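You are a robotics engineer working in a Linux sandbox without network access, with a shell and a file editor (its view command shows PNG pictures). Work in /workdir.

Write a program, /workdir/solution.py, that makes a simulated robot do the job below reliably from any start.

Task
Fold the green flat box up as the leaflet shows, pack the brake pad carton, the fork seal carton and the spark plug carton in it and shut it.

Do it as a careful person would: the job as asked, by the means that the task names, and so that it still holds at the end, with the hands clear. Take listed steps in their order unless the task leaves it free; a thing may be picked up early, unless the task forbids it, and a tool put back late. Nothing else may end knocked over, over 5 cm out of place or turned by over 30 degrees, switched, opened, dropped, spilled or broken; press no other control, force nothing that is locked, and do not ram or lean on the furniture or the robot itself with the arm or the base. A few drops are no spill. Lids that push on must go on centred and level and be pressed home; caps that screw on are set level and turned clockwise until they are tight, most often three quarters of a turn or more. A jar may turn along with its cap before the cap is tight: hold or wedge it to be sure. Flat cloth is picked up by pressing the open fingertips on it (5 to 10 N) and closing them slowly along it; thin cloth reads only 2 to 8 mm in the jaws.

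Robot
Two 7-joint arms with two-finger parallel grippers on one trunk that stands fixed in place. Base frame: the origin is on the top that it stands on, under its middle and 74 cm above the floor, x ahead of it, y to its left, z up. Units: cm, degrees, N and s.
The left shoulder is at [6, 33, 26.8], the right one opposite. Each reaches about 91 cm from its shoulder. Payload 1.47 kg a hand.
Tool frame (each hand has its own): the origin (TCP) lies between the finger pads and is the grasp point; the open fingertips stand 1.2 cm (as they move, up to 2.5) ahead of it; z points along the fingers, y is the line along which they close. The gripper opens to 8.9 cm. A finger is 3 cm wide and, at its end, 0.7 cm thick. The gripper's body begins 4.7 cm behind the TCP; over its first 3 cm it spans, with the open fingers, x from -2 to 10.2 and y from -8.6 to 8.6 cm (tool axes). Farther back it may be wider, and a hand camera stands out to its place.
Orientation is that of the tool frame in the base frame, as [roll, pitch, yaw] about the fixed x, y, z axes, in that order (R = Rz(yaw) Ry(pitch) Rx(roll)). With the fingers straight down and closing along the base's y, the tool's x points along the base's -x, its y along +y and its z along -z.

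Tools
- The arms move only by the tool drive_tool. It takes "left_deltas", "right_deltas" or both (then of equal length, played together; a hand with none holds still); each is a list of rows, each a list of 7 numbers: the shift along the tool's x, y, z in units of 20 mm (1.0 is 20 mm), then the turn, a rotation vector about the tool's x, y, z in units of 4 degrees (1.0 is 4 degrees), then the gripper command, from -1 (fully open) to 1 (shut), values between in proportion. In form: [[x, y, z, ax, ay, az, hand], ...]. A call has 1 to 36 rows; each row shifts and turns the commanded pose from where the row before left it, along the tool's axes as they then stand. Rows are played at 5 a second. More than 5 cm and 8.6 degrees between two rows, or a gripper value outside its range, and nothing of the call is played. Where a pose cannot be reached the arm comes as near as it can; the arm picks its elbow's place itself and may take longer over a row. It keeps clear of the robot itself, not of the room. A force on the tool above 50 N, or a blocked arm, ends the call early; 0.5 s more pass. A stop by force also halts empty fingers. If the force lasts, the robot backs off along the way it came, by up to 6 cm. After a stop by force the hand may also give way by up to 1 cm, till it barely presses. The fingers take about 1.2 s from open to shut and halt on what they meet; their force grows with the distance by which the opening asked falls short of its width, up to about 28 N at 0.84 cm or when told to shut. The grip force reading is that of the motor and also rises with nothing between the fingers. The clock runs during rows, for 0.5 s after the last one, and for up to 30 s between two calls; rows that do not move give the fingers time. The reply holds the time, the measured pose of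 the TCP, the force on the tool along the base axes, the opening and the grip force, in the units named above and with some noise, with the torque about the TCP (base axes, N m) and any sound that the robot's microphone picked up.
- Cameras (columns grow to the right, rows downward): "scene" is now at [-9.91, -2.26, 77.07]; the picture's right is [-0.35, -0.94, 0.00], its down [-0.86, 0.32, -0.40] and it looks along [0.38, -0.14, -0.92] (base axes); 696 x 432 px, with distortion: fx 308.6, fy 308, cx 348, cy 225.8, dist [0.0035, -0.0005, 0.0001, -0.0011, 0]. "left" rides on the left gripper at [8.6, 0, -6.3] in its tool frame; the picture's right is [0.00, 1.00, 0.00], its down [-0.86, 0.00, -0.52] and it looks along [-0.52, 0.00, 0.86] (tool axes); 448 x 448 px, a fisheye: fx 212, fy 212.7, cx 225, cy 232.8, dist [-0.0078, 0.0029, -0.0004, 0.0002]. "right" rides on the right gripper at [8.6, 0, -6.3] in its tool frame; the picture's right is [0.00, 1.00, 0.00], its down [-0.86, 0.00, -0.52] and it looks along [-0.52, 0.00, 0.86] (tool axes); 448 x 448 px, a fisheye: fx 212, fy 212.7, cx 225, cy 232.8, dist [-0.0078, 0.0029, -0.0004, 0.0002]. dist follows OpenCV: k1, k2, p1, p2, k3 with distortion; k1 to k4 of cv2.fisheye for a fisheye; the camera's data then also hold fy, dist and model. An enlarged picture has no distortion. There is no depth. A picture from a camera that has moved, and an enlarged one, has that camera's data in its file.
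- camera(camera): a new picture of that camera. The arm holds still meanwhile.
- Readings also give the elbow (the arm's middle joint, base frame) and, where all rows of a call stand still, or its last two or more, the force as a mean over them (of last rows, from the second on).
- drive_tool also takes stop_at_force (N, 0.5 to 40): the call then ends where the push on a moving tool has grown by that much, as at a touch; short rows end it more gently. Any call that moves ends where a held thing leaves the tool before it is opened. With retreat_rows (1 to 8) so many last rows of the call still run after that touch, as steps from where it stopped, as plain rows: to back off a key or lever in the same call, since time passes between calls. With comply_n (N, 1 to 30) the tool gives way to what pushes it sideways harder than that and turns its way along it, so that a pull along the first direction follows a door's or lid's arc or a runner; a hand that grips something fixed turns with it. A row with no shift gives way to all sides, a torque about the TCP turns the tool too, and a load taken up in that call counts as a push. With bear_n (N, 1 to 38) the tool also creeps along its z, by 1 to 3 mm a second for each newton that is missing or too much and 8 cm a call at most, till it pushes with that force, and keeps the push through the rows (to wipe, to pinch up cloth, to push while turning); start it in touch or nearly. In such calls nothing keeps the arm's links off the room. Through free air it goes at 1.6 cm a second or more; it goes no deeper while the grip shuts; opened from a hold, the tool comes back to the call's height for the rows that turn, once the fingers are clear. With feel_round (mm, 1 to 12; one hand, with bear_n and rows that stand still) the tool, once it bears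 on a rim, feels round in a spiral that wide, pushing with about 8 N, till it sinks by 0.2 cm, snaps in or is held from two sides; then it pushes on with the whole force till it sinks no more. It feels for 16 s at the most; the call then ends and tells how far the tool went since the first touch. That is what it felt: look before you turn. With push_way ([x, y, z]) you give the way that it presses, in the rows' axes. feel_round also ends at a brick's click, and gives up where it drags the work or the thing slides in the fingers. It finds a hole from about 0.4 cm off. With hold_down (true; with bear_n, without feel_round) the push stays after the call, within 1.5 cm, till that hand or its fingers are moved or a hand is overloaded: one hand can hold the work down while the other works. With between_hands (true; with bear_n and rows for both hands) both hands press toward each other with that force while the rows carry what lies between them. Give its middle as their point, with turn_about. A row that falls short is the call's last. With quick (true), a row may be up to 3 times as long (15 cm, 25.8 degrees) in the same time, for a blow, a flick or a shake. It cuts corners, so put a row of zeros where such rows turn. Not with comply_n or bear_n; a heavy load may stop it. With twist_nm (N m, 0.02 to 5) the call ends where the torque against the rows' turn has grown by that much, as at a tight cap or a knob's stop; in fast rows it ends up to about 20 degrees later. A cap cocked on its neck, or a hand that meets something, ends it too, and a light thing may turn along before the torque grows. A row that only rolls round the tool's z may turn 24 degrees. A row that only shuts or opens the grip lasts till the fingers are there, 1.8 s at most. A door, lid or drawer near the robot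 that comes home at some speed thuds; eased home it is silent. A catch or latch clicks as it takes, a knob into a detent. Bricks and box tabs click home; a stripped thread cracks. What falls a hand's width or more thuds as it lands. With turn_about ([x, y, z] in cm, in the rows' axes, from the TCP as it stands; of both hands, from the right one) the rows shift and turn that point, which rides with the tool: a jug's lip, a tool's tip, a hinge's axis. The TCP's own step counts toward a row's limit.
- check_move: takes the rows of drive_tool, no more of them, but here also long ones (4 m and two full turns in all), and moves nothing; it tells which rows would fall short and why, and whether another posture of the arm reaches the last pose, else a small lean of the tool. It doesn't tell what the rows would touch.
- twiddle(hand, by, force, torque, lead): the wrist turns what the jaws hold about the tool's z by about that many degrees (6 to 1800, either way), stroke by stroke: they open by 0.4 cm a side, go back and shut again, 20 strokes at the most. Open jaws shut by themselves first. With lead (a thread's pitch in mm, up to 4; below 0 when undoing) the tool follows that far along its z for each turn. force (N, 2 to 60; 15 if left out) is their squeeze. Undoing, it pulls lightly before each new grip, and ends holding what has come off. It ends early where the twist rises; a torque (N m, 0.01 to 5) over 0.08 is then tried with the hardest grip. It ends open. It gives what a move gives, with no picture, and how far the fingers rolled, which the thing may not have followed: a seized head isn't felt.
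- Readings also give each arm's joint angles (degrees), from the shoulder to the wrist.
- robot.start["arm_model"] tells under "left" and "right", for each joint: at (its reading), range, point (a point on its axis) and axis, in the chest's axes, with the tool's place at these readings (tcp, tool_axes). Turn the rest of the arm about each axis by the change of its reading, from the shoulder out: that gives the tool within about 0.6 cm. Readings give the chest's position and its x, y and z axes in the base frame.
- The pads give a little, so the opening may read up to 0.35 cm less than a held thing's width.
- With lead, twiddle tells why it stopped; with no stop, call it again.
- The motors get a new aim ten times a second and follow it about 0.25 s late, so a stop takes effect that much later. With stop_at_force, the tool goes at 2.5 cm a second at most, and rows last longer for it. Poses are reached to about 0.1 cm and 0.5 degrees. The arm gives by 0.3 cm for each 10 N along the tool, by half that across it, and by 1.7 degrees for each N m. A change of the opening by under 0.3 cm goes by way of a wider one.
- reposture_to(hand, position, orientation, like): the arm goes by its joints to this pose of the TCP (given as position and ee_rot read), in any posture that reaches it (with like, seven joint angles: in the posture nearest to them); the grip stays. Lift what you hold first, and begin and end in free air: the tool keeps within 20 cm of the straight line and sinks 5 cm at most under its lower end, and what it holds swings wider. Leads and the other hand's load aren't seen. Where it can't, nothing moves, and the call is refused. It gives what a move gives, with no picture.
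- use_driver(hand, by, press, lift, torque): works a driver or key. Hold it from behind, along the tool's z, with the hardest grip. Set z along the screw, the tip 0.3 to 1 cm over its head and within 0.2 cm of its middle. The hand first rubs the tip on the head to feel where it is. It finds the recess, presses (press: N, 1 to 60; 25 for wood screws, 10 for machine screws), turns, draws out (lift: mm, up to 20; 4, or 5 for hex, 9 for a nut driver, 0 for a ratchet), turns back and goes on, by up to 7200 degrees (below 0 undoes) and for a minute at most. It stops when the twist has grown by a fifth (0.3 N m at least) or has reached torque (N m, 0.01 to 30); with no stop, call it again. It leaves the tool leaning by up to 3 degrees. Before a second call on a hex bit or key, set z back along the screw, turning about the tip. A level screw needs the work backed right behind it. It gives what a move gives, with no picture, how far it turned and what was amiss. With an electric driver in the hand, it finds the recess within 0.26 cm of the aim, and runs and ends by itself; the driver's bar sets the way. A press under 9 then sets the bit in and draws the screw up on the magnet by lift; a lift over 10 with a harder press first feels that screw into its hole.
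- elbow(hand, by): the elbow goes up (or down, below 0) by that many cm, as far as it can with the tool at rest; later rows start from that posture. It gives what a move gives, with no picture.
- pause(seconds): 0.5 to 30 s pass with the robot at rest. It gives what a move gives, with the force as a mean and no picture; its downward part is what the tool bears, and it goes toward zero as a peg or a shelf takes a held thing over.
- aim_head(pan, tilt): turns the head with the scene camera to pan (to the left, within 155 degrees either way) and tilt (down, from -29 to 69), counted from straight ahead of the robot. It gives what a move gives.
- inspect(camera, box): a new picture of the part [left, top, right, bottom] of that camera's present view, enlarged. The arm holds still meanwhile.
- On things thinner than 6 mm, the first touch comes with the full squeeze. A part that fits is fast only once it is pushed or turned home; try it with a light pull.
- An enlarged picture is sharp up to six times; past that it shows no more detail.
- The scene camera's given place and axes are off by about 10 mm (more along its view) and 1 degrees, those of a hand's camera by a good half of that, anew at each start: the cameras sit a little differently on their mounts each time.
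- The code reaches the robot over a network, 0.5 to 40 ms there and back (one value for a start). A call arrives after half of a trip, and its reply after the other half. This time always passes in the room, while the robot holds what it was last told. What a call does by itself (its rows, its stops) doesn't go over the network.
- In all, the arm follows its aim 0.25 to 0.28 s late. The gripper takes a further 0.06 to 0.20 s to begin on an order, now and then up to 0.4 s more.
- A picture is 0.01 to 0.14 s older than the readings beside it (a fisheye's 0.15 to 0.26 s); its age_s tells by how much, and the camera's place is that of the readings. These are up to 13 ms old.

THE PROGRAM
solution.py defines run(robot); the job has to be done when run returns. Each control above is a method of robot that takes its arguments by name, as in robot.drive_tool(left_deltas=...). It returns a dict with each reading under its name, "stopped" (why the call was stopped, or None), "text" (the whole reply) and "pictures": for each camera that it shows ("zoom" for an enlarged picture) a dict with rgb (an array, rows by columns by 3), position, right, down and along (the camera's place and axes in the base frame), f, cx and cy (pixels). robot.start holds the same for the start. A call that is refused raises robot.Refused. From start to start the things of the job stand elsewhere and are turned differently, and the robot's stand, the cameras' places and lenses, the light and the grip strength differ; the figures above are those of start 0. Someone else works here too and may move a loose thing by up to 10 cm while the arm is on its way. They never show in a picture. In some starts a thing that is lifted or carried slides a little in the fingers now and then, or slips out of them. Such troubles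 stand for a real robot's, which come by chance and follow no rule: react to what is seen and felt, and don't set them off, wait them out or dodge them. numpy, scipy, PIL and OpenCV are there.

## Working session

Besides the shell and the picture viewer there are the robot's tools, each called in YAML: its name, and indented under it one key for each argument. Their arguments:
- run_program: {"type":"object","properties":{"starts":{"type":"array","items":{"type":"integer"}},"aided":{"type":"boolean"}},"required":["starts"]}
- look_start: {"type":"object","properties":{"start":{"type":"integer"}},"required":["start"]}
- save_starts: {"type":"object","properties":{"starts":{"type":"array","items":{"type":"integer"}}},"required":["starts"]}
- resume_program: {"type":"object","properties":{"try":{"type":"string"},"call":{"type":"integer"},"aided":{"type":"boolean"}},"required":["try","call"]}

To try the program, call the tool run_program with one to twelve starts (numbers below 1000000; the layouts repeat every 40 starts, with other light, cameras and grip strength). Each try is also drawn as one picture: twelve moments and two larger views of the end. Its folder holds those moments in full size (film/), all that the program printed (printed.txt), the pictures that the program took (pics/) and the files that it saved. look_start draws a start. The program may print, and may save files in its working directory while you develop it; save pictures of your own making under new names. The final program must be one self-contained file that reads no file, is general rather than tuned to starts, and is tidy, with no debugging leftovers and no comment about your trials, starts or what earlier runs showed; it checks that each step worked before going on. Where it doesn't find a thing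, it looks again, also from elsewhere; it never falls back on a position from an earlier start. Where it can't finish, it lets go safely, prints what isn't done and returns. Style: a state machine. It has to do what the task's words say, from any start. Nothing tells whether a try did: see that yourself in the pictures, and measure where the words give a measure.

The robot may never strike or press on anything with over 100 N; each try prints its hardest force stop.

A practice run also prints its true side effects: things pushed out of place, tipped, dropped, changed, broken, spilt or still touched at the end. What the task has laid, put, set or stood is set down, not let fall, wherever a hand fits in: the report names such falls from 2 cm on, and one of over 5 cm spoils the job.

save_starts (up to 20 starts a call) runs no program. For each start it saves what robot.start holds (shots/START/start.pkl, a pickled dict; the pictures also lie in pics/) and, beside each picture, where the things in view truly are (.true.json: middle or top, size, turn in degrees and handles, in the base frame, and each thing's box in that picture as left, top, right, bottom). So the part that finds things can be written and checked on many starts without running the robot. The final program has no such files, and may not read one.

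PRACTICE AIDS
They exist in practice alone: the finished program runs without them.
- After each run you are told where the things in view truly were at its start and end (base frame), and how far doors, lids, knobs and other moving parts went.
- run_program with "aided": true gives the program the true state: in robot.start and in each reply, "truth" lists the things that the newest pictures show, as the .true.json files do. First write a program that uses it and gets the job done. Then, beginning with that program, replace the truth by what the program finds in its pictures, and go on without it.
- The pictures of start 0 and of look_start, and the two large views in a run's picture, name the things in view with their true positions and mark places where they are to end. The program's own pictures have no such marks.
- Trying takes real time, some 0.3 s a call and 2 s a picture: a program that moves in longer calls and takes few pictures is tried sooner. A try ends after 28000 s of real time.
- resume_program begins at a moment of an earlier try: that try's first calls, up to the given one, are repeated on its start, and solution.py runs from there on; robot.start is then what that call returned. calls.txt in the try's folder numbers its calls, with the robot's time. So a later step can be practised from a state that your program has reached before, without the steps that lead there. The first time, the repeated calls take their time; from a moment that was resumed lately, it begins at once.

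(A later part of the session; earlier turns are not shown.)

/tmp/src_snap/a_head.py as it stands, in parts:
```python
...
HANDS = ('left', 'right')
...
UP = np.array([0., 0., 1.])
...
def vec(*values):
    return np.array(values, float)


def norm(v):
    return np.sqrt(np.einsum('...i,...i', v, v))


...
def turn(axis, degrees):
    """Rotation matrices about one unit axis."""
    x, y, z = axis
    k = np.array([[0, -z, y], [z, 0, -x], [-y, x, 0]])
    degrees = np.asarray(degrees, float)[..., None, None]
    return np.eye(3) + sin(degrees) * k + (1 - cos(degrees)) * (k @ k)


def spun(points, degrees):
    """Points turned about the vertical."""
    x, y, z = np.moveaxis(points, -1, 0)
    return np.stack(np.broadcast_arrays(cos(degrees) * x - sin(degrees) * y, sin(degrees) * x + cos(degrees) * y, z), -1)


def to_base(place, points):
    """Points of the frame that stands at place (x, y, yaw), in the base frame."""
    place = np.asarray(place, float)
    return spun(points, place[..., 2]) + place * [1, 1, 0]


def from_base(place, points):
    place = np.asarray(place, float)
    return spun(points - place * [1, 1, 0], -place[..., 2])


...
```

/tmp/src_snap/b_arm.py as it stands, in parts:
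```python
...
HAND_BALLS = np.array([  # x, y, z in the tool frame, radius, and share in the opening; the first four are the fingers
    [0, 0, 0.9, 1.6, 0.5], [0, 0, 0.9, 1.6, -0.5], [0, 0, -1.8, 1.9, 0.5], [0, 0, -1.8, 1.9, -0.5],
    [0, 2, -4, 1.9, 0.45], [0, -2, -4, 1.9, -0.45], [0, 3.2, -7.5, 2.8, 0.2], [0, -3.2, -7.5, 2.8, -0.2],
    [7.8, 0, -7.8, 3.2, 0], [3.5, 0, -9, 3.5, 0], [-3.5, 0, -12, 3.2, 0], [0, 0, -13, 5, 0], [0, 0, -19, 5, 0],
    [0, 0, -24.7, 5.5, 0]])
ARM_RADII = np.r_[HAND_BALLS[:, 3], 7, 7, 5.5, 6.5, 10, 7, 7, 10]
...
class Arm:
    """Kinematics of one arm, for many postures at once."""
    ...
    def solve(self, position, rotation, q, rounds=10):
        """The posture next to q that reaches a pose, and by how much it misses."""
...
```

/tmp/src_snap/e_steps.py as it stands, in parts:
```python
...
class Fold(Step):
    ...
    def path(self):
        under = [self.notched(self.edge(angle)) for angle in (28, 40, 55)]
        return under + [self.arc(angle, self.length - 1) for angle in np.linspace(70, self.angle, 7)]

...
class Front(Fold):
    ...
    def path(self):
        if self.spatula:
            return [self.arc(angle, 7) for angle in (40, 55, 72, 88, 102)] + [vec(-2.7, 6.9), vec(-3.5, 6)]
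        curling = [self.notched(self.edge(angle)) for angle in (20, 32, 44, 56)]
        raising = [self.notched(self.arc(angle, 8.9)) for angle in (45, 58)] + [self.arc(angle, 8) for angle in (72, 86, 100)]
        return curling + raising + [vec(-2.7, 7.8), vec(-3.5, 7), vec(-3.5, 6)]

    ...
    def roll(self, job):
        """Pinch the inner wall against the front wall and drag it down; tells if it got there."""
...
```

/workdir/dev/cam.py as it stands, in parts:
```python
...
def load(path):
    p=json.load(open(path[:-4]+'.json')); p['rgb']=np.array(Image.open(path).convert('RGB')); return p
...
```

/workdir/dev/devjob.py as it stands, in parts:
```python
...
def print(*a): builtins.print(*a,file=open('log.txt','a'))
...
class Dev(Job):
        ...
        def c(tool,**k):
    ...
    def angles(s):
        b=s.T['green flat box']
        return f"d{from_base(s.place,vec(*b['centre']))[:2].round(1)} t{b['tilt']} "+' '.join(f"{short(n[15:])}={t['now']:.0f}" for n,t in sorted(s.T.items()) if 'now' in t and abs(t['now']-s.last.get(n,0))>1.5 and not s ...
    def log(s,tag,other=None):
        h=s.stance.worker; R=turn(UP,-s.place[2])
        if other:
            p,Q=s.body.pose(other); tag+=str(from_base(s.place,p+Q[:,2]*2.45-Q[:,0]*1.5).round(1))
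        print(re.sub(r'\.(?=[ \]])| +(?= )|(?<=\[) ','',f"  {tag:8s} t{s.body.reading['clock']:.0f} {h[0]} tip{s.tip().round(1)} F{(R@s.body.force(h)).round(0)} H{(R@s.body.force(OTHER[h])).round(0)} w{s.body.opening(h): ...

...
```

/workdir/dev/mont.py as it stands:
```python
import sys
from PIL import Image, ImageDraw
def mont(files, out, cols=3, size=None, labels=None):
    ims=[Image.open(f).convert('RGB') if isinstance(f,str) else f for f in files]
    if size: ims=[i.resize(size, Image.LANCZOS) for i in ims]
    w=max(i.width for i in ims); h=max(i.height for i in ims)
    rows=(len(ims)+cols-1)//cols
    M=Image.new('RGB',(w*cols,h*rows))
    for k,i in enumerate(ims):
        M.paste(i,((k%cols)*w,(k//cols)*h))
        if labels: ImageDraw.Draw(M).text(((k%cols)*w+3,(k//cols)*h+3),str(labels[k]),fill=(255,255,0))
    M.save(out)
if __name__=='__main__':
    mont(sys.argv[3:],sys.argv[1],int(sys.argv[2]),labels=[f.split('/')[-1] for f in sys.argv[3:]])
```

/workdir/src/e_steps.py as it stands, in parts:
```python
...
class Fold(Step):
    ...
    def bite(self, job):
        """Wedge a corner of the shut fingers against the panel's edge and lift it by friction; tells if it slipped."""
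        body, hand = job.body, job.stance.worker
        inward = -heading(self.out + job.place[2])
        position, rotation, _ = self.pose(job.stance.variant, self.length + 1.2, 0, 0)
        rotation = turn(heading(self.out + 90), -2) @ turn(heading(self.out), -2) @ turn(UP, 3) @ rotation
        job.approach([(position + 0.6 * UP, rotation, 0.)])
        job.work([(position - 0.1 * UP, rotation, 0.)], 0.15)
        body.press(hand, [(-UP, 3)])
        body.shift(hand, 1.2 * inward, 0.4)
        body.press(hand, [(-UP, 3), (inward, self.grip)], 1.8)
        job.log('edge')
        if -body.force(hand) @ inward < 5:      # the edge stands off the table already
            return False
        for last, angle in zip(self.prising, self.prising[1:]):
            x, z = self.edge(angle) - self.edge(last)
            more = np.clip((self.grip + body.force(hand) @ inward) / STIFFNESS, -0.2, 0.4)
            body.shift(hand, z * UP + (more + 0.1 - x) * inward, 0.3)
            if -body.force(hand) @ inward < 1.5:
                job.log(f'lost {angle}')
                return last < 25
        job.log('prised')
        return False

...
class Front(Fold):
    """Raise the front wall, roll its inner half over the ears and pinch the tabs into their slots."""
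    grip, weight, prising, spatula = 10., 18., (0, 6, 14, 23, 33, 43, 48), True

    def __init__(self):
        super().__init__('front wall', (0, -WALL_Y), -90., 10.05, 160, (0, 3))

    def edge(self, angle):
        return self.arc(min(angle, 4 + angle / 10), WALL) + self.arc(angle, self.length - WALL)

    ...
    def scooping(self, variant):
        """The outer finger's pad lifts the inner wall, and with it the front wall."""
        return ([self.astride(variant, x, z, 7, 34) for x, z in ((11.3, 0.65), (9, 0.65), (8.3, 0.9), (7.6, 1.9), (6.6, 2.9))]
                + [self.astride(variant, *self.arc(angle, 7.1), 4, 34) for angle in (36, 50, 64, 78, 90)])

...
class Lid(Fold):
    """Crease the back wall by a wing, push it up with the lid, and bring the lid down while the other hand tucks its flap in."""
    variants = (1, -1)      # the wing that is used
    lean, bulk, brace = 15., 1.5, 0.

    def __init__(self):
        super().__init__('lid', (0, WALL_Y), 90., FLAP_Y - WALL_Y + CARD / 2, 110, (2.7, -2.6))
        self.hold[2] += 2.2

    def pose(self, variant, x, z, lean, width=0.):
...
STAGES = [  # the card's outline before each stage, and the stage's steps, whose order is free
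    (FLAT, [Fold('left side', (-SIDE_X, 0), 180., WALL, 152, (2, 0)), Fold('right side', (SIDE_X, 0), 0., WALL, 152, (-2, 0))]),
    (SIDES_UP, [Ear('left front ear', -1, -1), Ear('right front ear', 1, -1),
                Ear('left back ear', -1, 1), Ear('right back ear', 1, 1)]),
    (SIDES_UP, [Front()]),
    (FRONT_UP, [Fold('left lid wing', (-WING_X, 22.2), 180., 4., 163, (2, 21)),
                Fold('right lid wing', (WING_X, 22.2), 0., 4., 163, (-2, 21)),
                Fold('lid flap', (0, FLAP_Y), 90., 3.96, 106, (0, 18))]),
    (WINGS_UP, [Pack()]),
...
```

View /workdir/view/a.png

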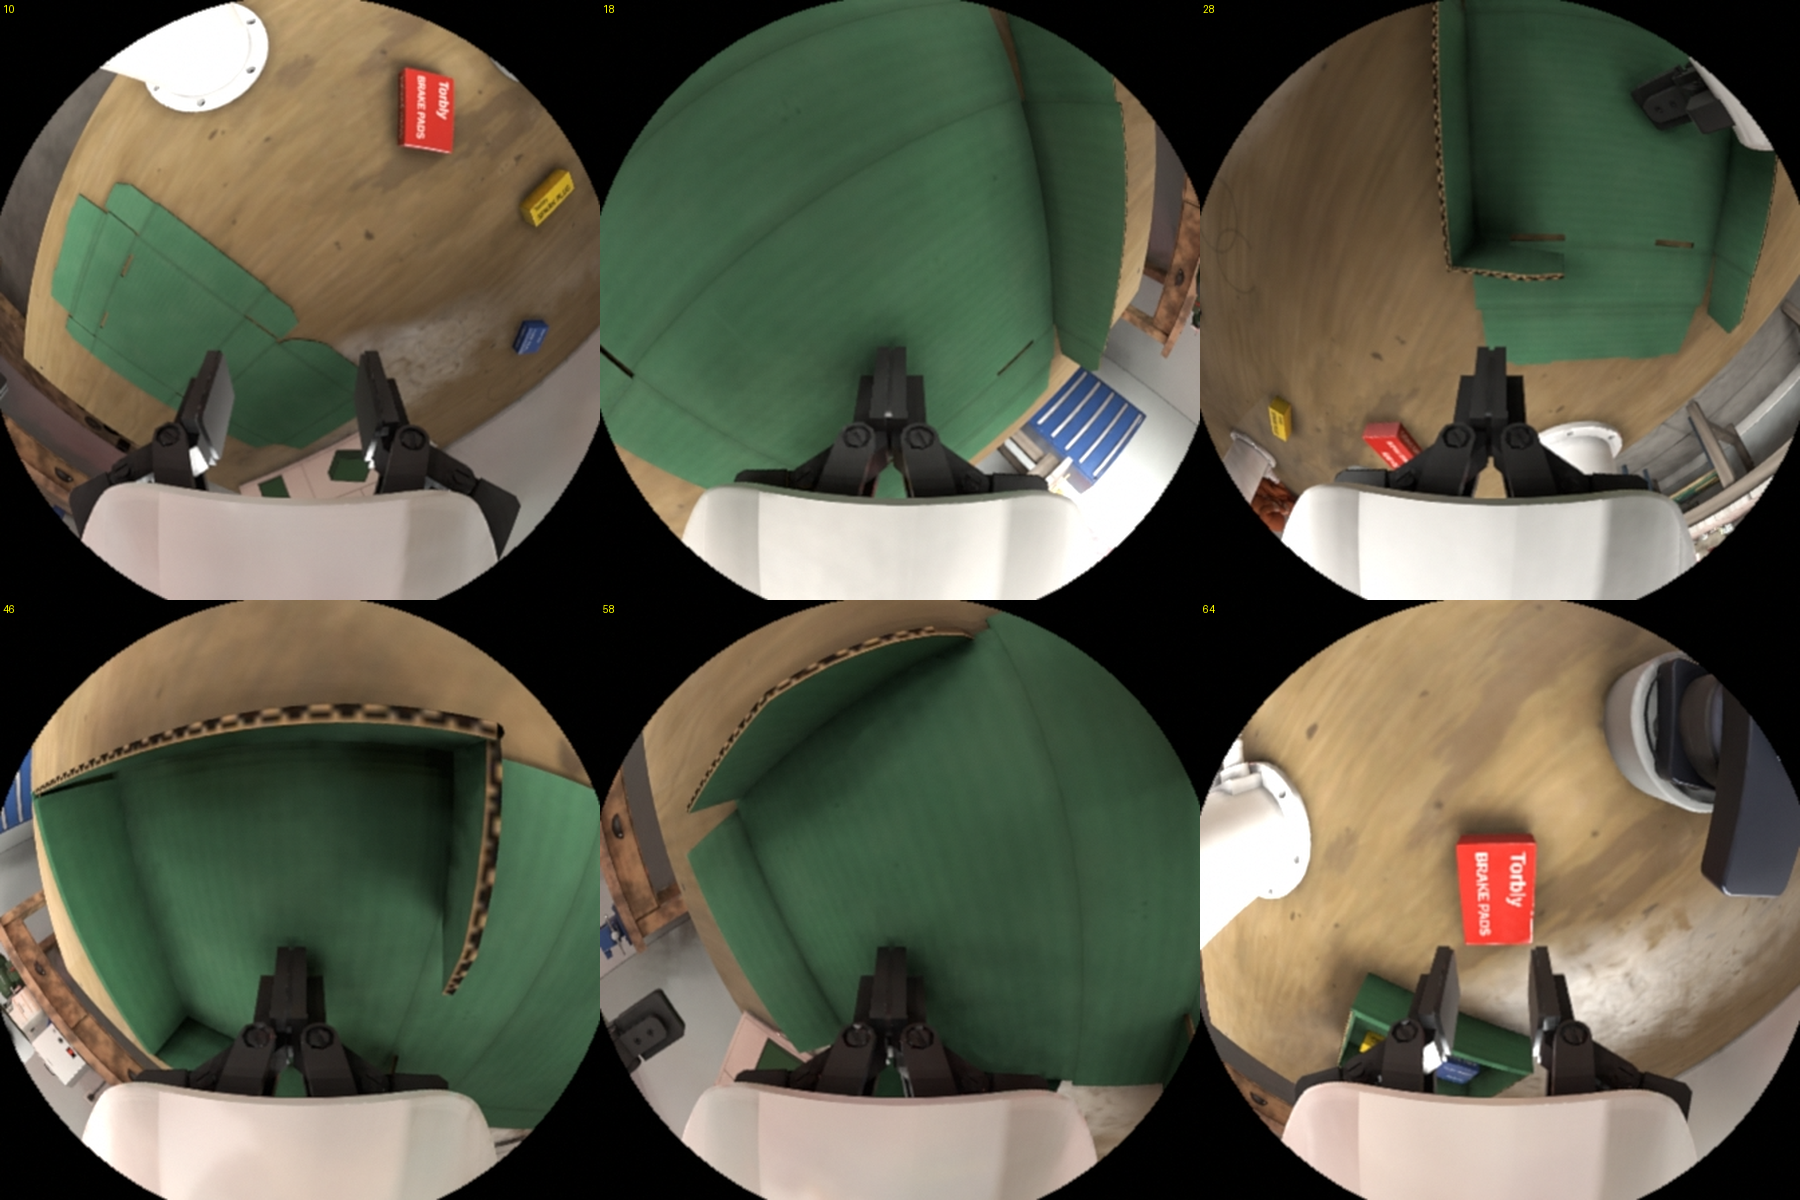

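```bash
cd /workdir; cat > src/d_vision.py <<'EOF'
# ---------------------------------------------------------------- seeing

CARD = 0.3      # its thickness
SIDE_X, WALL_Y, EAR_Y, LID_Y, WING_X, FLAP_Y, WALL = 9.65, 8.16, 7.81, 12.94, 9.2, 28.24, 4.8
COLOURS = {     # above zero for the colour, from the logarithms of red over green and of green over blue
    'green': lambda red, yellow: np.minimum(-0.07 - red, yellow - 0.08),
    'red': lambda red, yellow: np.minimum(red - 0.22, 0.45 * (red - 0.1) - yellow),
    'yellow': lambda red, yellow: np.minimum(yellow - 0.3 - 1.1 * red, np.minimum(red + 0.1, 0.36 - red)),
    'blue': lambda red, yellow: np.minimum(-0.09 - yellow, 0.06 - red)}


class View:
    """A picture, with the parts that the robot hides; the mount is the camera's shift and turn in its own axes."""

    def __init__(self, picture, mount, balls, radii):
        self.picture, self.mount, self.fisheye = picture, mount, picture.get('model') == 'fisheye'
        self.focal, self.centre = vec(picture['f'], picture['fy']), vec(picture['cx'], picture['cy'])
        self.logs = np.log(cv2.GaussianBlur(picture['rgb'].astype(np.float32), (0, 0), 0.6) + 4)
        self.chroma = self.logs[..., 0] - self.logs[..., 1], self.logs[..., 1] - self.logs[..., 2]
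        height, width = self.logs.shape[:2]
        pixels = np.stack(np.meshgrid(np.arange(1.5, width, 4), np.arange(1.5, height, 4)), -1)
        flat = (pixels - self.centre) / self.focal
        off = norm(flat)[..., None]
        rays = np.concatenate([flat, off / np.tan(off) if self.fisheye else np.ones_like(off)], -1)
        balls = (balls - self.eye) @ self.axes
        hidden = (rays @ balls.T > norm(rays)[..., None] * np.sqrt(np.maximum(norm(balls) ** 2 - radii ** 2, 0))).any(-1)
        if self.fisheye:    # the rim of the lens and the gripper's body
            hidden |= (off[..., 0] > 1.07) | (pixels[..., 1] > 0.79 * height)
        self.open = cv2.resize(1 - hidden.astype(np.float32), (width, height), interpolation=cv2.INTER_NEAREST)

    @property
    def axes(self):
        given = np.array([self.picture[key] for key in ('right', 'down', 'along')]).T
        return given @ Rotation.from_rotvec(self.mount[3:], degrees=True).as_matrix()

    @property
    def eye(self):
        return self.picture['position'] + self.axes @ self.mount[:3]

    def pixels(self, points):
        local = (points - self.eye) @ self.axes
        flat, depth, k = local[..., :2], local[..., 2:], self.picture['dist']
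        if self.fisheye:
            off = norm(flat)[..., None] + 1e-9
            angle = np.arctan2(off, depth)
            flat = flat / off * angle * np.polyval([*k[::-1], 1], np.minimum(angle, 1.2) ** 2)
        else:
            flat = flat / np.maximum(depth, 1e-3)
            square = np.minimum(norm(flat)[..., None] ** 2, 3)
            flat = flat * (np.polyval([k[4], k[1], k[0], 1], square) + 2 * np.clip(flat, -2, 2) @ [[k[3]], [k[2]]]) + square * [k[3], k[2]]
        return np.clip(self.centre + self.focal * flat, -9, 9999).astype(np.float32)

    def sample(self, image, points):
        """The values of an image at a grid of points; not a number where they are hidden."""
        pixels = self.pixels(points)
        return np.where(cv2.remap(self.open, pixels, None, cv2.INTER_LINEAR) > 0.99,
                        cv2.remap(image, pixels, None, cv2.INTER_LINEAR), np.nan)

    def colour(self, name):
        return COLOURS[name](*self.chroma)

    def shadow(self, points, level=0.):
        """Where the rays through points meet a level."""
        eye = self.eye
        return eye + (points - eye) * (eye[2] - level) / np.maximum(eye[2] - points[..., 2:], 0.3 * eye[2])


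def table_grid(centre, reach, pitch, level=0.):
    steps = np.arange(-int(reach / pitch), int(reach / pitch) + 1) * pitch
    return np.stack(np.meshgrid(centre[0] + steps, centre[1] + steps, indexing='ij') + [np.full((len(steps),) * 2, level)], -1)


def search(views, colour, solids, centre, reach, yaws, pitch, allowed=None):
    """The place, within reach of a centre, where convex solids best cover a colour and nothing round them does.

    Also tells how much of them was in view, and which share of that agreed."""
    span = 1.5 * norm(np.concatenate(solids)).max() + 4
    grid, half, rim = table_grid(centre, reach + span, pitch), int(span / pitch), int(1.5 / pitch)
    seen = [(view, np.nan_to_num(np.sign(view.sample(view.colour(colour), grid))).astype(np.float32)) for view in views]
    spots, best = grid[half:-half, half:-half], (-np.inf,)
    barred = (norm(spots[..., :2] - centre[:2]) > reach) | (False if allowed is None else ~allowed(spots))
    for yaw in yaws:
        scores, stencils = 0, []
        for view, labels in seen:
            stencil = np.zeros((2 * half + 1,) * 2, np.float32)
            for solid in solids:
                corners = (view.shadow(to_base([*centre[:2], yaw], solid))[:, :2] - centre[:2]) / pitch + half
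                cv2.fillConvexPoly(stencil, cv2.convexHull((16 * corners[:, ::-1]).astype(np.int32)), 1., shift=4)
            stencil = cv2.GaussianBlur(stencil, (0, 0), 0.7)
            stencils.append(2 * stencil - cv2.dilate(stencil, np.ones((2 * rim + 1,) * 2)))
            scores = scores + cv2.matchTemplate(labels, stencils[-1], cv2.TM_CCORR)
        i, j = np.unravel_index(np.where(barred, -np.inf, scores).argmax(), barred.shape)
        if scores[i, j] > best[0]:
            best = scores[i, j], i, j, yaw, stencils
    _, i, j, yaw, stencils = best
    cuts = [labels[i:i + 2 * half + 1, j:j + 2 * half + 1] for _, labels in seen]
    shown = [(np.abs(cut) * np.maximum(stencil, 0)).sum() / np.maximum(stencil, 0).sum() for cut, stencil in zip(cuts, stencils)]
    agreed = (np.array(cuts) * stencils).sum() / (np.abs(np.array(cuts) * stencils).sum() + 1)
    return vec(*spots[i, j, :2], yaw), max(shown), (1 + agreed) / 2


def symmetric(half):
    return [(-half[0][0], half[0][1])] + half + [(-x, y) for x, y in half[:0:-1]]


def flipped(outline):
    outline = [(-x, y) for x, y in outline]
    return outline[1::-1] + outline[:1:-1]


PANELS = {      # the panel that each hangs on, and its flat outline: anticlockwise, beginning with that crease
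    'floor': (None, symmetric([(SIDE_X, -WALL_Y), (SIDE_X, WALL_Y)])),
    'front wall': ('floor', symmetric([(-9.8, -WALL_Y), (-9.8, -12.96)])),
    'wall top': ('front wall', symmetric([(-9.5, -12.96), (-9.5, -13.64)])),
    'inner wall': ('wall top', symmetric([(-9.3, -13.64), (-9.3, -18.25)])),
    'back wall': ('floor', symmetric([(9.65, WALL_Y), (9.65, LID_Y)])),
    'lid': ('back wall', symmetric([(WING_X, LID_Y), (WING_X, FLAP_Y)])),
    'lid flap': ('lid', symmetric([(8.5, FLAP_Y), (8.5, 30.5), (7.5, 32.2)])),
    'right side': ('floor', [(SIDE_X, EAR_Y), (SIDE_X, -EAR_Y), (14.45, -EAR_Y), (14.45, EAR_Y)]),
    'right front ear': ('right side', [(14.3, -EAR_Y), (9.95, -EAR_Y), (9.95, -13.7), (13.3, -13.7), (14.3, -11.7)]),
    'right back ear': ('right side', [(9.95, EAR_Y), (14.3, EAR_Y), (14.3, 11.3), (13.3, 13.3), (9.95, 13.3)]),
    'right lid wing': ('lid', [(WING_X, 27.7), (WING_X, 13.6), (11.2, 14.9), (12.3, 16.4), (13.2, 18.3), (13.2, 26.2)])}
PANELS.update({name.replace('right', 'left'): (parent.replace('right', 'left'), flipped(outline))
               for name, (parent, outline) in PANELS.items() if name.startswith('right')})


class Card:
    """The box as hinged slabs, green on their faces and creases but not on their cut edges, fitted to pictures."""

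    def __init__(self):
        self.place, self.angles = np.zeros(3), dict.fromkeys(PANELS, 0.)
        self.outlines = [np.array([(x, y, CARD / 2) for x, y in outline]) for _, outline in PANELS.values()]
        self.moves = np.eye(len(PANELS), dtype=bool)      # the creases that move each panel
        for i, (parent, _) in enumerate(PANELS.values()):
            if parent:
                self.moves[i] |= self.moves[list(PANELS).index(parent)]
        self.planes, self.green = np.tile([0., 0, 1, CARD], (len(PANELS), 8, 1)), np.ones((len(PANELS), 8), bool)
        self.planes[:, 1], marks = (0, 0, -1, 0), []
        for i, outline in enumerate(self.outlines):
            for k, (a, b) in enumerate(zip(outline, np.roll(outline, -1, 0)), 2):
                way, count = (b - a) / norm(b - a), int(norm(b - a) / 0.6) + 1
                outward = np.cross(way, UP)
                beside = ((a + b) / 2 + 0.05 * outward)[:2].tolist()
                self.planes[i, k] = *outward, outward @ a
                self.green[i, k] = any(cv2.pointPolygonTest(np.float32(other), beside, False) > 0 for _, other in PANELS.values())
                marks += [(i, *(a + share * (b - a) + face * UP), *way)
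                          for share in (np.arange(count) + 0.5) / count for face in (-CARD / 2, CARD / 2)]
        self.owners, self.marks, self.ways = np.array(marks)[:, 0].astype(int), np.array(marks)[:, 1:4], np.array(marks)[:, 4:]

    def frames(self, place):
        """The rotation and the shift that take each panel from the flat card to where it is."""
        frames = {None: (turn(UP, place[2]), place * [1, 1, 0])}
        for (name, (parent, _)), (a, b, *_) in zip(PANELS.items(), self.outlines):
            (rotation, shift), fold = frames[parent], turn((b - a) / norm(b - a), self.angles[name] * bool(parent))
            frames[name] = rotation @ fold, shift + rotation @ (a - fold @ a)
        return (np.array([frames[name][k] for name in PANELS]) for k in (0, 1))

    def solids(self):
        return [outline @ rotation.T + shift for outline, rotation, shift in zip(self.outlines, *self.frames(np.zeros(3)))]

    def cast(self, eye, points):
        """Whether the rays through points meet green card, and at which share of the way they meet the card."""
        rotations, shifts = self.frames(self.place)
        normals = self.planes[..., :3] @ rotations.swapaxes(1, 2)
        room = self.planes[..., 3] + np.einsum('pkc,pc->pk', normals, shifts - eye)
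        slopes = np.tensordot(points - eye, normals, (1, 2)) + 1e-12
        entries, exits = np.where(slopes < 0, room / slopes, 0), np.where(slopes > 0, room / slopes, np.inf)
        shares = np.where(entries.max(2) < exits.min(2), entries.max(2), np.inf)
        rays, panels = np.arange(len(points)), shares.argmin(1)
        return self.green[panels, entries[rays, panels].argmax(1)] & np.isfinite(shares.min(1)), shares.min(1)

    def borders(self, view, reach, chosen=slice(None)):
        """Marks where the green should end in a view: panel, point, way out of the green, pixel size,
        and how far along that way it does end, which is infinite if not within reach."""
        (rotations, shifts), eye, owners = self.frames(self.place), view.eye, self.owners[chosen]
        points = np.einsum('nij,nj->ni', rotations[owners], self.marks[chosen]) + shifts[owners]
        across = np.cross(points - eye, np.einsum('nij,nj->ni', rotations[owners], self.ways[chosen]))
        fit = np.isfinite(view.sample(view.open, points[None])[0]) & (norm(across) > 0.3 * norm(points - eye))
        owners, points, across = owners[fit], points[fit], across[fit] / norm(across[fit])[:, None]
        pixel = norm(points - eye) / view.focal[0]
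        (green, share), (greens, shares) = (part.reshape(3, -1) for part in self.cast(eye, np.concatenate(
            [points + side * pixel[:, None] * across for side in (-0.2, -1.5, -2.5)]))), (part.reshape(3, -1) for part in self.cast(
                eye, np.concatenate([points + side * pixel[:, None] * across for side in (0.2, 1., 1.5)])))
        fit = (green.all(0) & ~greens.any(0) | greens.all(0) & ~green.any(0)) & (np.maximum(share[0], shares[0]) > 1 - 0.1 / norm(points - eye))
        owners, points, pixel, across = owners[fit], points[fit], pixel[fit], (across * np.where(green[0], 1, -1)[:, None])[fit]
        if not len(points):
            return owners, points, across, pixel, pixel
        steps = np.linspace(-1, 1, 41) * (reach + 3 * pixel[:, None])
        values = view.sample(view.colour('green'), points[:, None] + steps[..., None] * across[:, None])
        inner, outer = values[:, :-1], values[:, 1:]
        ends = np.where((inner > 0) & (outer <= 0), steps[:, :-1] + np.diff(steps) * inner / np.maximum(inner - outer, 1e-6), np.inf)
        return owners, points, across, pixel, ends[np.arange(len(ends)), np.abs(ends).argmin(1)]

    def fit(self, views, doubt=(1., 1., 4.), mounts=(), reaches=(1.6, 1.2, 0.8, 0.5, 0.3, 0.2)):
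        """Move the card, and the mounts that come with a doubt, until its borders lie on those of the views.

        Tells the share of the borders that do, and the doubt that is left about the place."""
        def state():
            return np.concatenate([self.place, list(self.angles.values()), *(mount for mount, _ in mounts)])
        raised = np.array([1e-3 if name == 'floor' else 6. if angle else 1. for name, angle in self.angles.items()])
        prior, firmness = state(), np.diag(np.concatenate([doubt, raised, *(spread for _, spread in mounts)]) ** -2.)
        prior[3 + len(PANELS):] = 0
        for reach in reaches:
            rotations, shifts = self.frames(self.place)
            ends = np.einsum('pij,pkj->kpi', rotations, [outline[:2] for outline in self.outlines]) + shifts
            axes = (ends[1] - ends[0]) / norm(ends[1] - ends[0])[:, None]
            parts = []
            for view in views:
                owners, points, across, pixel, miss = self.borders(view, reach)
                slopes = [across[:, :2], np.radians(np.cross(points - self.place * [1, 1, 0], across)[:, 2:]),
                          np.radians(np.einsum('npi,pi->np', np.cross(points[:, None] - ends[0], across[:, None]), axes)) * self.moves[owners]]
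                own = -np.c_[across @ view.axes, np.radians(np.cross(points - view.eye, across) @ view.axes)]
                slopes += [own * (mount is view.mount) for mount, _ in mounts]
                parts.append((np.concatenate(slopes, 1), miss, np.hypot(0.08, 0.8 * pixel)))
            slopes, miss, noise = (np.concatenate(part) for part in zip(*parts))
            found, change = np.isfinite(miss), np.zeros(len(prior))
            agreed = np.abs(miss) < 2.5 * noise
            slopes, miss, noise = slopes[found], miss[found], noise[found]
            for _ in range(4):
                weights = (3 * noise) ** -2 / (1 + ((miss - slopes @ change) / np.maximum(noise, reach / 3)) ** 2) ** 2
                knowledge = firmness + slopes.T @ (weights[:, None] * slopes)
                change = np.linalg.solve(knowledge, slopes.T @ (weights * miss) + firmness @ (prior - state()))
            self.place, folds, *rest = np.split(state() + change, np.cumsum([3, len(PANELS)] + [6] * len(mounts)))
            self.angles = dict(zip(PANELS, np.where(raised > 1, folds, 0)))
            for (mount, _), value in zip(mounts, rest):
                mount[:] = value
        self.last = found, agreed
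        return agreed.sum() / (len(agreed) + 5), np.sqrt(np.diag(np.linalg.inv(knowledge)))[:3]
EOF
cat > dev/vis.py <<'EOF'
import sys,glob,pickle,time; sys.path.insert(0,'/workdir/dev')
exec(''.join(open(f'/workdir/src/{n}.py').read() for n in('a_head','b_arm','d_vision')))
from PIL import Image
from mont import mont
np.set_printoptions(precision=2,suppress=True,linewidth=200)
def short(n): return ''.join(w[0] for w in n.split()).upper()
def blockers(arms,reading,own):
    B,R=[],[]
    for h,a in arms.items():
        b=a.balls(np.array(reading[h+'_joint angles'],float),reading[h+'_gripper_width']); k=np.r_[0:8,len(HAND_BALLS)+2:len(b)] if h==own else np.arange(len(b))
        B+=[b[k],a.foot+np.outer([2,9,16],UP)]; R+=[ARM_RADII[k],[6.8]*3]
    B.append(np.array([(0,0,3),(0,0,9),(5,0,9),(-8,0,9)]+[(-0.26*(z-8),0,z) for z in range(14,45,5)])); R.append([6,5,4,5]+[3.5]*7)
    return np.concatenate(B),np.concatenate(R)
def shots(run):
    S=[pickle.load(open(f,'rb')) for f in sorted(glob.glob(f'/workdir/runs/{run}/shot*.pkl'))]
    arms={h:Arm(S[0]['model'],h) for h in HANDS}; mounts={n:np.zeros(6) for n in('scene',*HANDS)}
    for d in S:
        (n,p),=d['pictures'].items(); d['name']=n; d['view']=View(p,mounts[n],*blockers(arms,d['reading'],n))
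        b=d['truth']['green flat box']; d['place']=vec(*b['centre'][:2],b['yaw']); d['fresh']=any(t['name']=='green flat box' for t in d['now'])
        d['angles']={k:float(d['truth'].get('green flat box '+k,{}).get('now',0)) for k in PANELS}
    return S,mounts
def draw(view,card=None,scale=2,reach=0.3):
    im=(view.picture['rgb']*(0.45+0.55*view.open[...,None])).astype('u1'); im=cv2.resize(im,None,fx=scale,fy=scale,interpolation=cv2.INTER_CUBIC)
    if card:
        o,P,A,px,m=card.borders(view,reach)
        for (u,v),e,p in zip((view.pixels(P)+.5)*scale-.5,m,px):
            cv2.circle(im,(int(u*16),int(v*16)),20,(255,255,0) if abs(e)<2.5*np.hypot(.08,.8*p) else (255,0,255),-1,cv2.LINE_AA,4)
    return Image.fromarray(im)
EOF
cat > /tmp/w1.py <<'EOF'
import sys; sys.path.insert(0,'/workdir/dev')
exec(open('/workdir/dev/vis.py').read())
S,M=shots('061_start88'); c=Card(); c.place=S[10]['place'].copy()
V=[S[k]['view'] for k in range(10,16)]
t=time.time(); print(c.fit(V,mounts=[(M[h],[.5]*3+[.5]*3) for h in HANDS]),time.time()-t); print(c.place-S[10]['place'],M)
ims=[]
for k in (10,18,28,46,58,64):
    c.place=S[k]['place'].copy(); c.angles=dict(S[k]['angles']); ims.append(draw(S[k]['view'],c))
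mont(ims,'view/a.png',3,size=(660,660))
EOF
export OMP_NUM_THREADS=1 OPENBLAS_NUM_THREADS=1; python /tmp/w1.py
```

```text
(np.float64(0.9461966604823747), array([0.04, 0.03, 0.14])) 2.4598934650421143
[-0.1  -0.03 -0.32] {'scene': array([0., 0., 0., 0., 0., 0.]), 'left': array([ 0.52,  0.07, -0.96, -0.42, -0.5 ,  0.27]), 'right': array([ 0.58, -0.44, -1.04, -0.09, -0.08, -0.31])}
```

View /workdir/view/a.png

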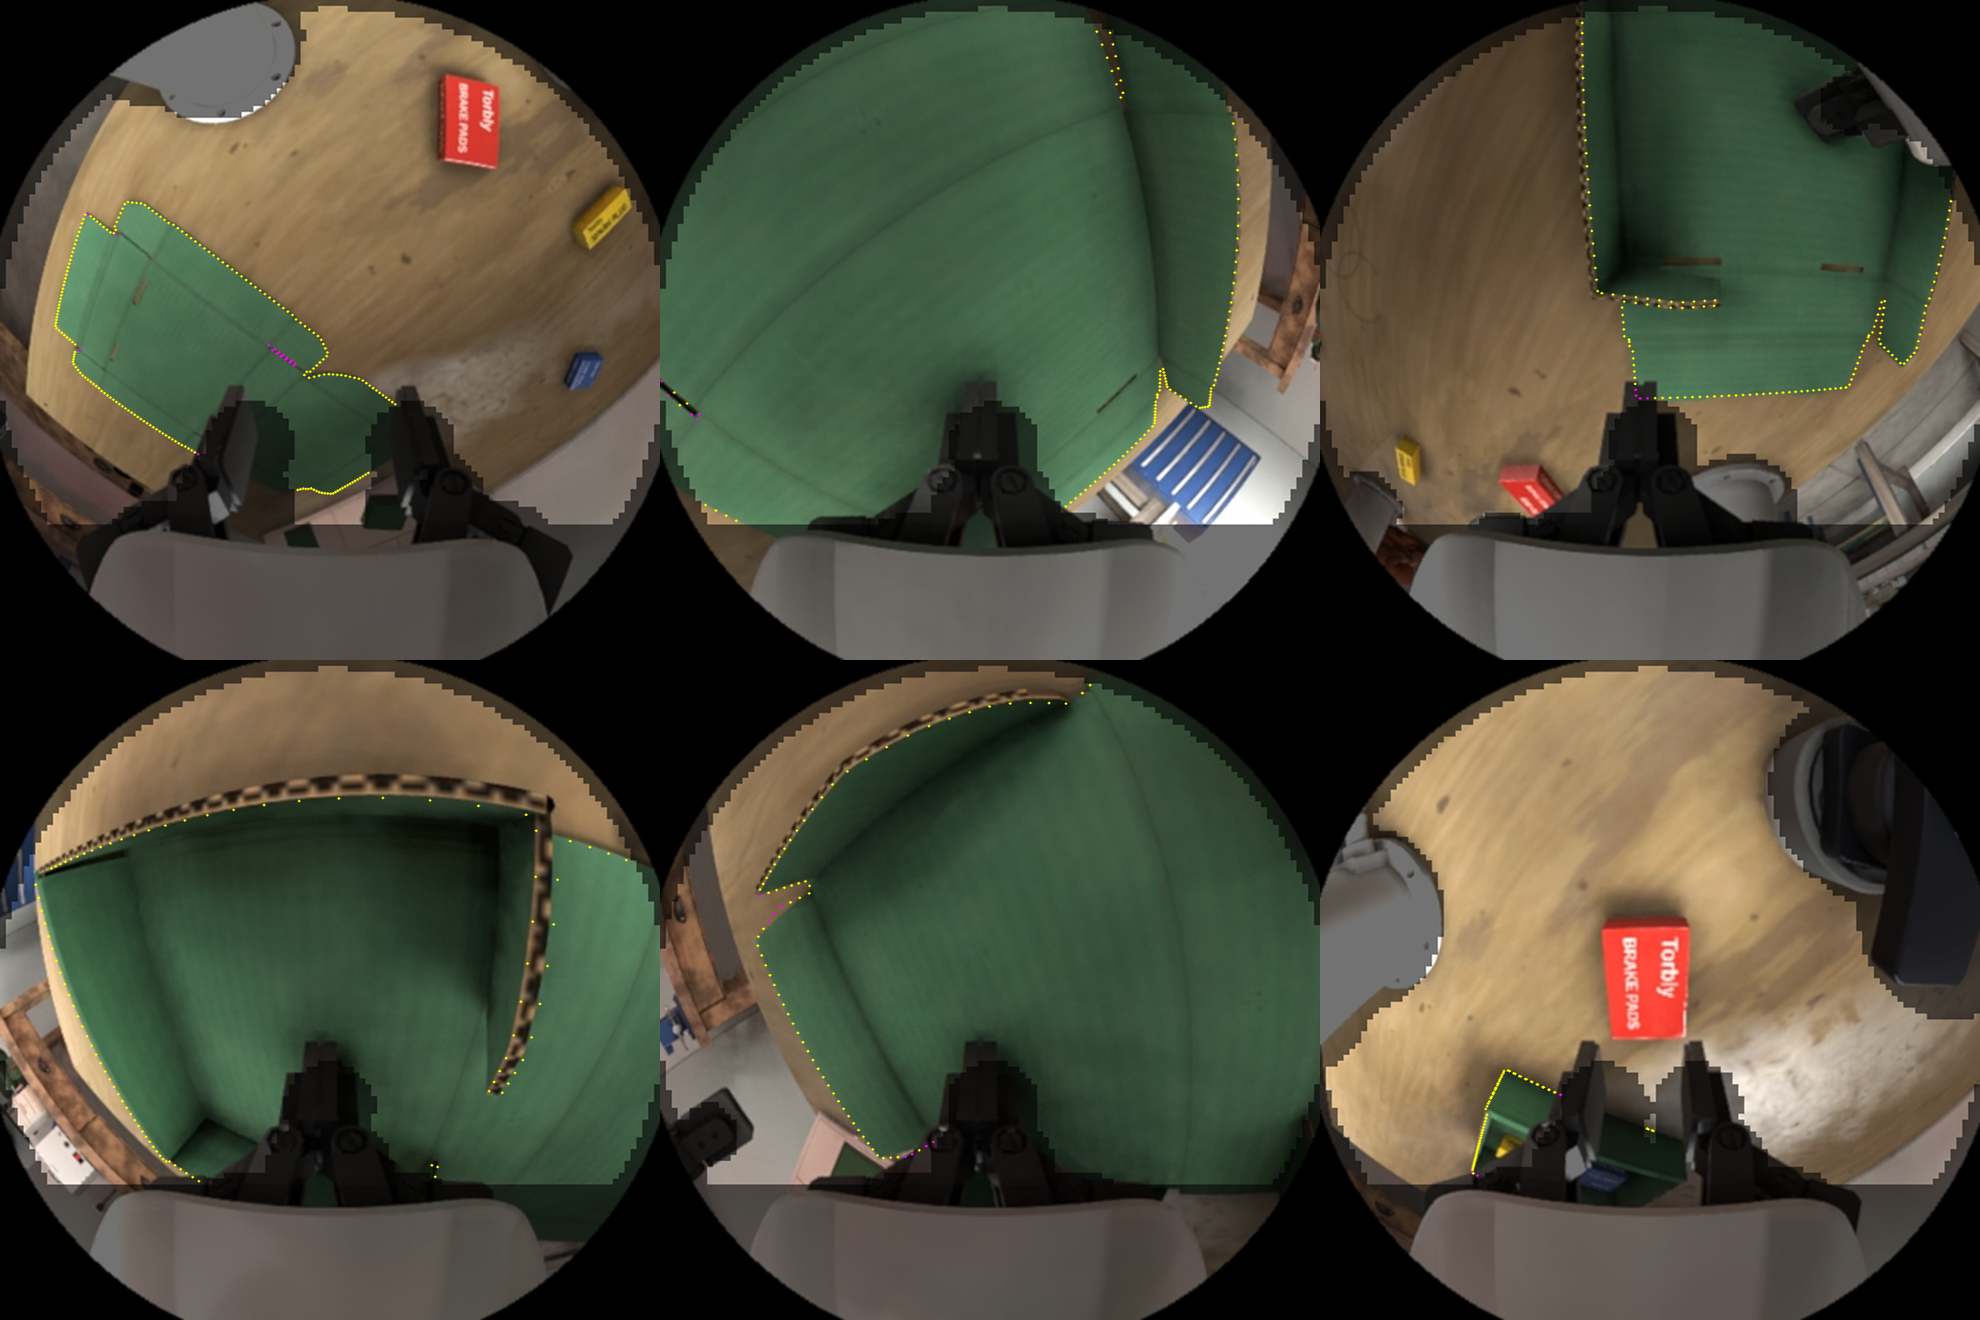

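```bash
cd /workdir; cat > /tmp/w2.py <<'EOF'
import sys; sys.path.insert(0,'/workdir/dev')
exec(open('/workdir/dev/vis.py').read())
res={}
for st in (8,48,88,128,33,73,113,153):
    S,M=shots(f'061_start{st}'); c=Card()
    flat=[d for d in S if not d['done'] and d['name']!='scene']
    last=flat[-1]['place']; G=[d for d in flat if np.abs(d['place']-last).max()<0.05 and d['fresh']]
    c.place=last.copy(); V=[d['view'] for d in G]
    q=c.fit(V,mounts=[(M[h],[.5]*6) for h in HANDS]); print(st,len(V),q,c.place-last,last)
    c.place=last.copy(); c.fit(V,doubt=(.01,.01,.01),mounts=[(M[h],[.5]*6) for h in HANDS]); print('   ',M['left'],M['right'])
    for v in V:
        o,P,A,px,m=c.borders(v,0.7); P=from_base(c.place,P); A=spun(A,-c.place[2])
        for i,p,a,e in zip(o,P,A,m):
            if not np.isfinite(e): continue
            ol=c.outlines[i]; b=np.roll(ol,-1,0); w=(b-ol)/norm(b-ol)[:,None]; n=np.cross(w,UP); k=np.abs(((p-ol)*n).sum(1)).argmin()
            if a@n[k]>0.6: res.setdefault((list(PANELS)[i],k),[]).append((((p-ol[k])@w[k]),e/(a@n[k])))
for (n,k),r in sorted(res.items()):
    r=np.array(r); ol=PANELS[n][1]
    if len(r)>15: print(f'{n:16s}',ol[k],ol[(k+1)%len(ol)],len(r),np.array([np.median(x) for x in np.array_split(r[r[:,0].argsort(),1],6)]))
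EOF
export OMP_NUM_THREADS=1 OPENBLAS_NUM_THREADS=1; python /tmp/w2.py
```

```text
8 2 (np.float64(0.4551282051282051), array([0.39, 0.42, 0.54])) [-0.08 -0.18 -0.53] [ 37.3 -43.5 -42. ]
    [ 0.09 -0.02  0.01  0.01  0.04 -0.06] [-0.37  0.23 -0.59 -0.06 -0.16 -0.26]
48 2 (np.float64(0.48846153846153845), array([0.4 , 0.46, 0.57])) [-0.24 -0.17  0.11] [ 37.1 -43.6 -43. ]
    [-0.24 -0.11  0.2   0.04 -0.05 -0.03] [ 0.3  -0.33  0.02  0.29  0.08  0.12]
88 2 (np.float64(0.5090252707581228), array([0.4 , 0.42, 0.55])) [-0.53 -0.29  0.07] [ 37.2 -43.3 -42. ]
    [ 0.55  0.2  -0.41 -0.09  0.19  0.02] [-0.04 -0.16 -0.1   0.07 -0.03 -0.01]
128 2 (np.float64(0.448559670781893), array([0.38, 0.38, 0.57])) [-0.1   0.64 -0.18] [ 37.4 -43.5 -42. ]
    [ 0.64  0.45 -0.63 -0.21  0.33 -0.09] [ 0.66 -0.12  0.59  0.15  0.34  0.1 ]
33 2 (np.float64(0.5706371191135734), array([0.36, 0.36, 0.49])) [ 0.22  0.54 -0.16] [ 37.2 -43.4 -75. ]
    [ 0.06 -0.15 -0.51  0.13 -0.07 -0.02] [-0.57  0.51 -1.19 -0.23 -0.21 -0.18]
73 2 (np.float64(0.5539358600583091), array([0.36, 0.36, 0.51])) [-0.48 -0.19 -0.03] [ 37.2 -44.2 -75. ]
    [-0.02  0.77 -0.34 -0.37 -0.2  -0.29] [-0.04  0.23 -0.2  -0.09 -0.04  0.04]
113 2 (np.float64(0.61731843575419), array([0.37, 0.35, 0.49])) [-0.28 -0.08 -0.05] [ 37.1 -43.7 -75. ]
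    [ 0.14  0.03  0.08  0.28  0.12 -0.19] [-0.26  0.42 -0.91 -0.09 -0.09  0.05]
153 2 (np.float64(0.550314465408805), array([0.39, 0.36, 0.63])) [-0.4   0.06 -0.26] [ 36.7 -43.  -72. ]
    [-0.    0.12  0.56  0.08  0.2  -0.13] [ 0.16  0.07 -0.11 -0.11  0.13  0.04]
back wall        (9.65, 8.16) (9.65, 12.94) 47 [-0.02  0.06  0.03  0.27  0.65  0.61]
front wall       (-9.8, -8.16) (-9.8, -12.96) 36 [0.03 0.12 0.28 0.44 0.58 0.53]
inner wall       (-9.3, -13.64) (-9.3, -18.25) 31 [-0.28 -0.07  0.01 -0.06 -0.08 -0.18]
inner wall       (-9.3, -18.25) (9.3, -18.25) 121 [ 0.01  0.27 -0.04 -0.05  0.09 -0.05]
inner wall       (9.3, -18.25) (9.3, -13.64) 16 [-0.13 -0.24 -0.05 -0.16 -0.05 -0.03]
left back ear    (-9.95, 13.3) (-13.3, 13.3) 23 [-0.44 -0.05 -0.29 -0.02 -0.12 -0.05]
left front ear   (-13.3, -13.7) (-9.95, -13.7) 19 [-0.12  0.   -0.15 -0.06  0.11  0.49]
left lid wing    (-13.2, 18.3) (-12.3, 16.4) 18 [-0.13 -0.14 -0.13  0.1  -0.12 -0.07]
left lid wing    (-12.3, 16.4) (-11.2, 14.9) 16 [-0.04  0.01 -0.05  0.02 -0.    0.23]
left lid wing    (-11.2, 14.9) (-9.2, 13.6) 26 [0.04 0.17 0.66 0.38 0.1  0.41]
right back ear   (13.3, 13.3) (9.95, 13.3) 22 [0.08 0.13 0.14 0.12 0.29 0.02]
right back ear   (9.95, 13.3) (9.95, 7.81) 26 [ 0.62  0.81  0.72 -0.09 -0.07  0.08]
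right front ear  (9.95, -13.7) (13.3, -13.7) 24 [-0.07  0.05  0.05  0.06  0.05 -0.01]
right lid wing   (9.2, 13.6) (11.2, 14.9) 32 [ 0.38 -0.06  0.1   0.25  0.12  0.06]
right lid wing   (11.2, 14.9) (12.3, 16.4) 32 [0.06 0.11 0.06 0.05 0.07 0.02]
right lid wing   (12.3, 16.4) (13.2, 18.3) 31 [ 0.03  0.03  0.06  0.06 -0.01 -0.08]
right side       (14.45, -7.81) (14.45, 7.81) 64 [-0.05 -0.05 -0.03 -0.03 -0.03 -0.06]
```

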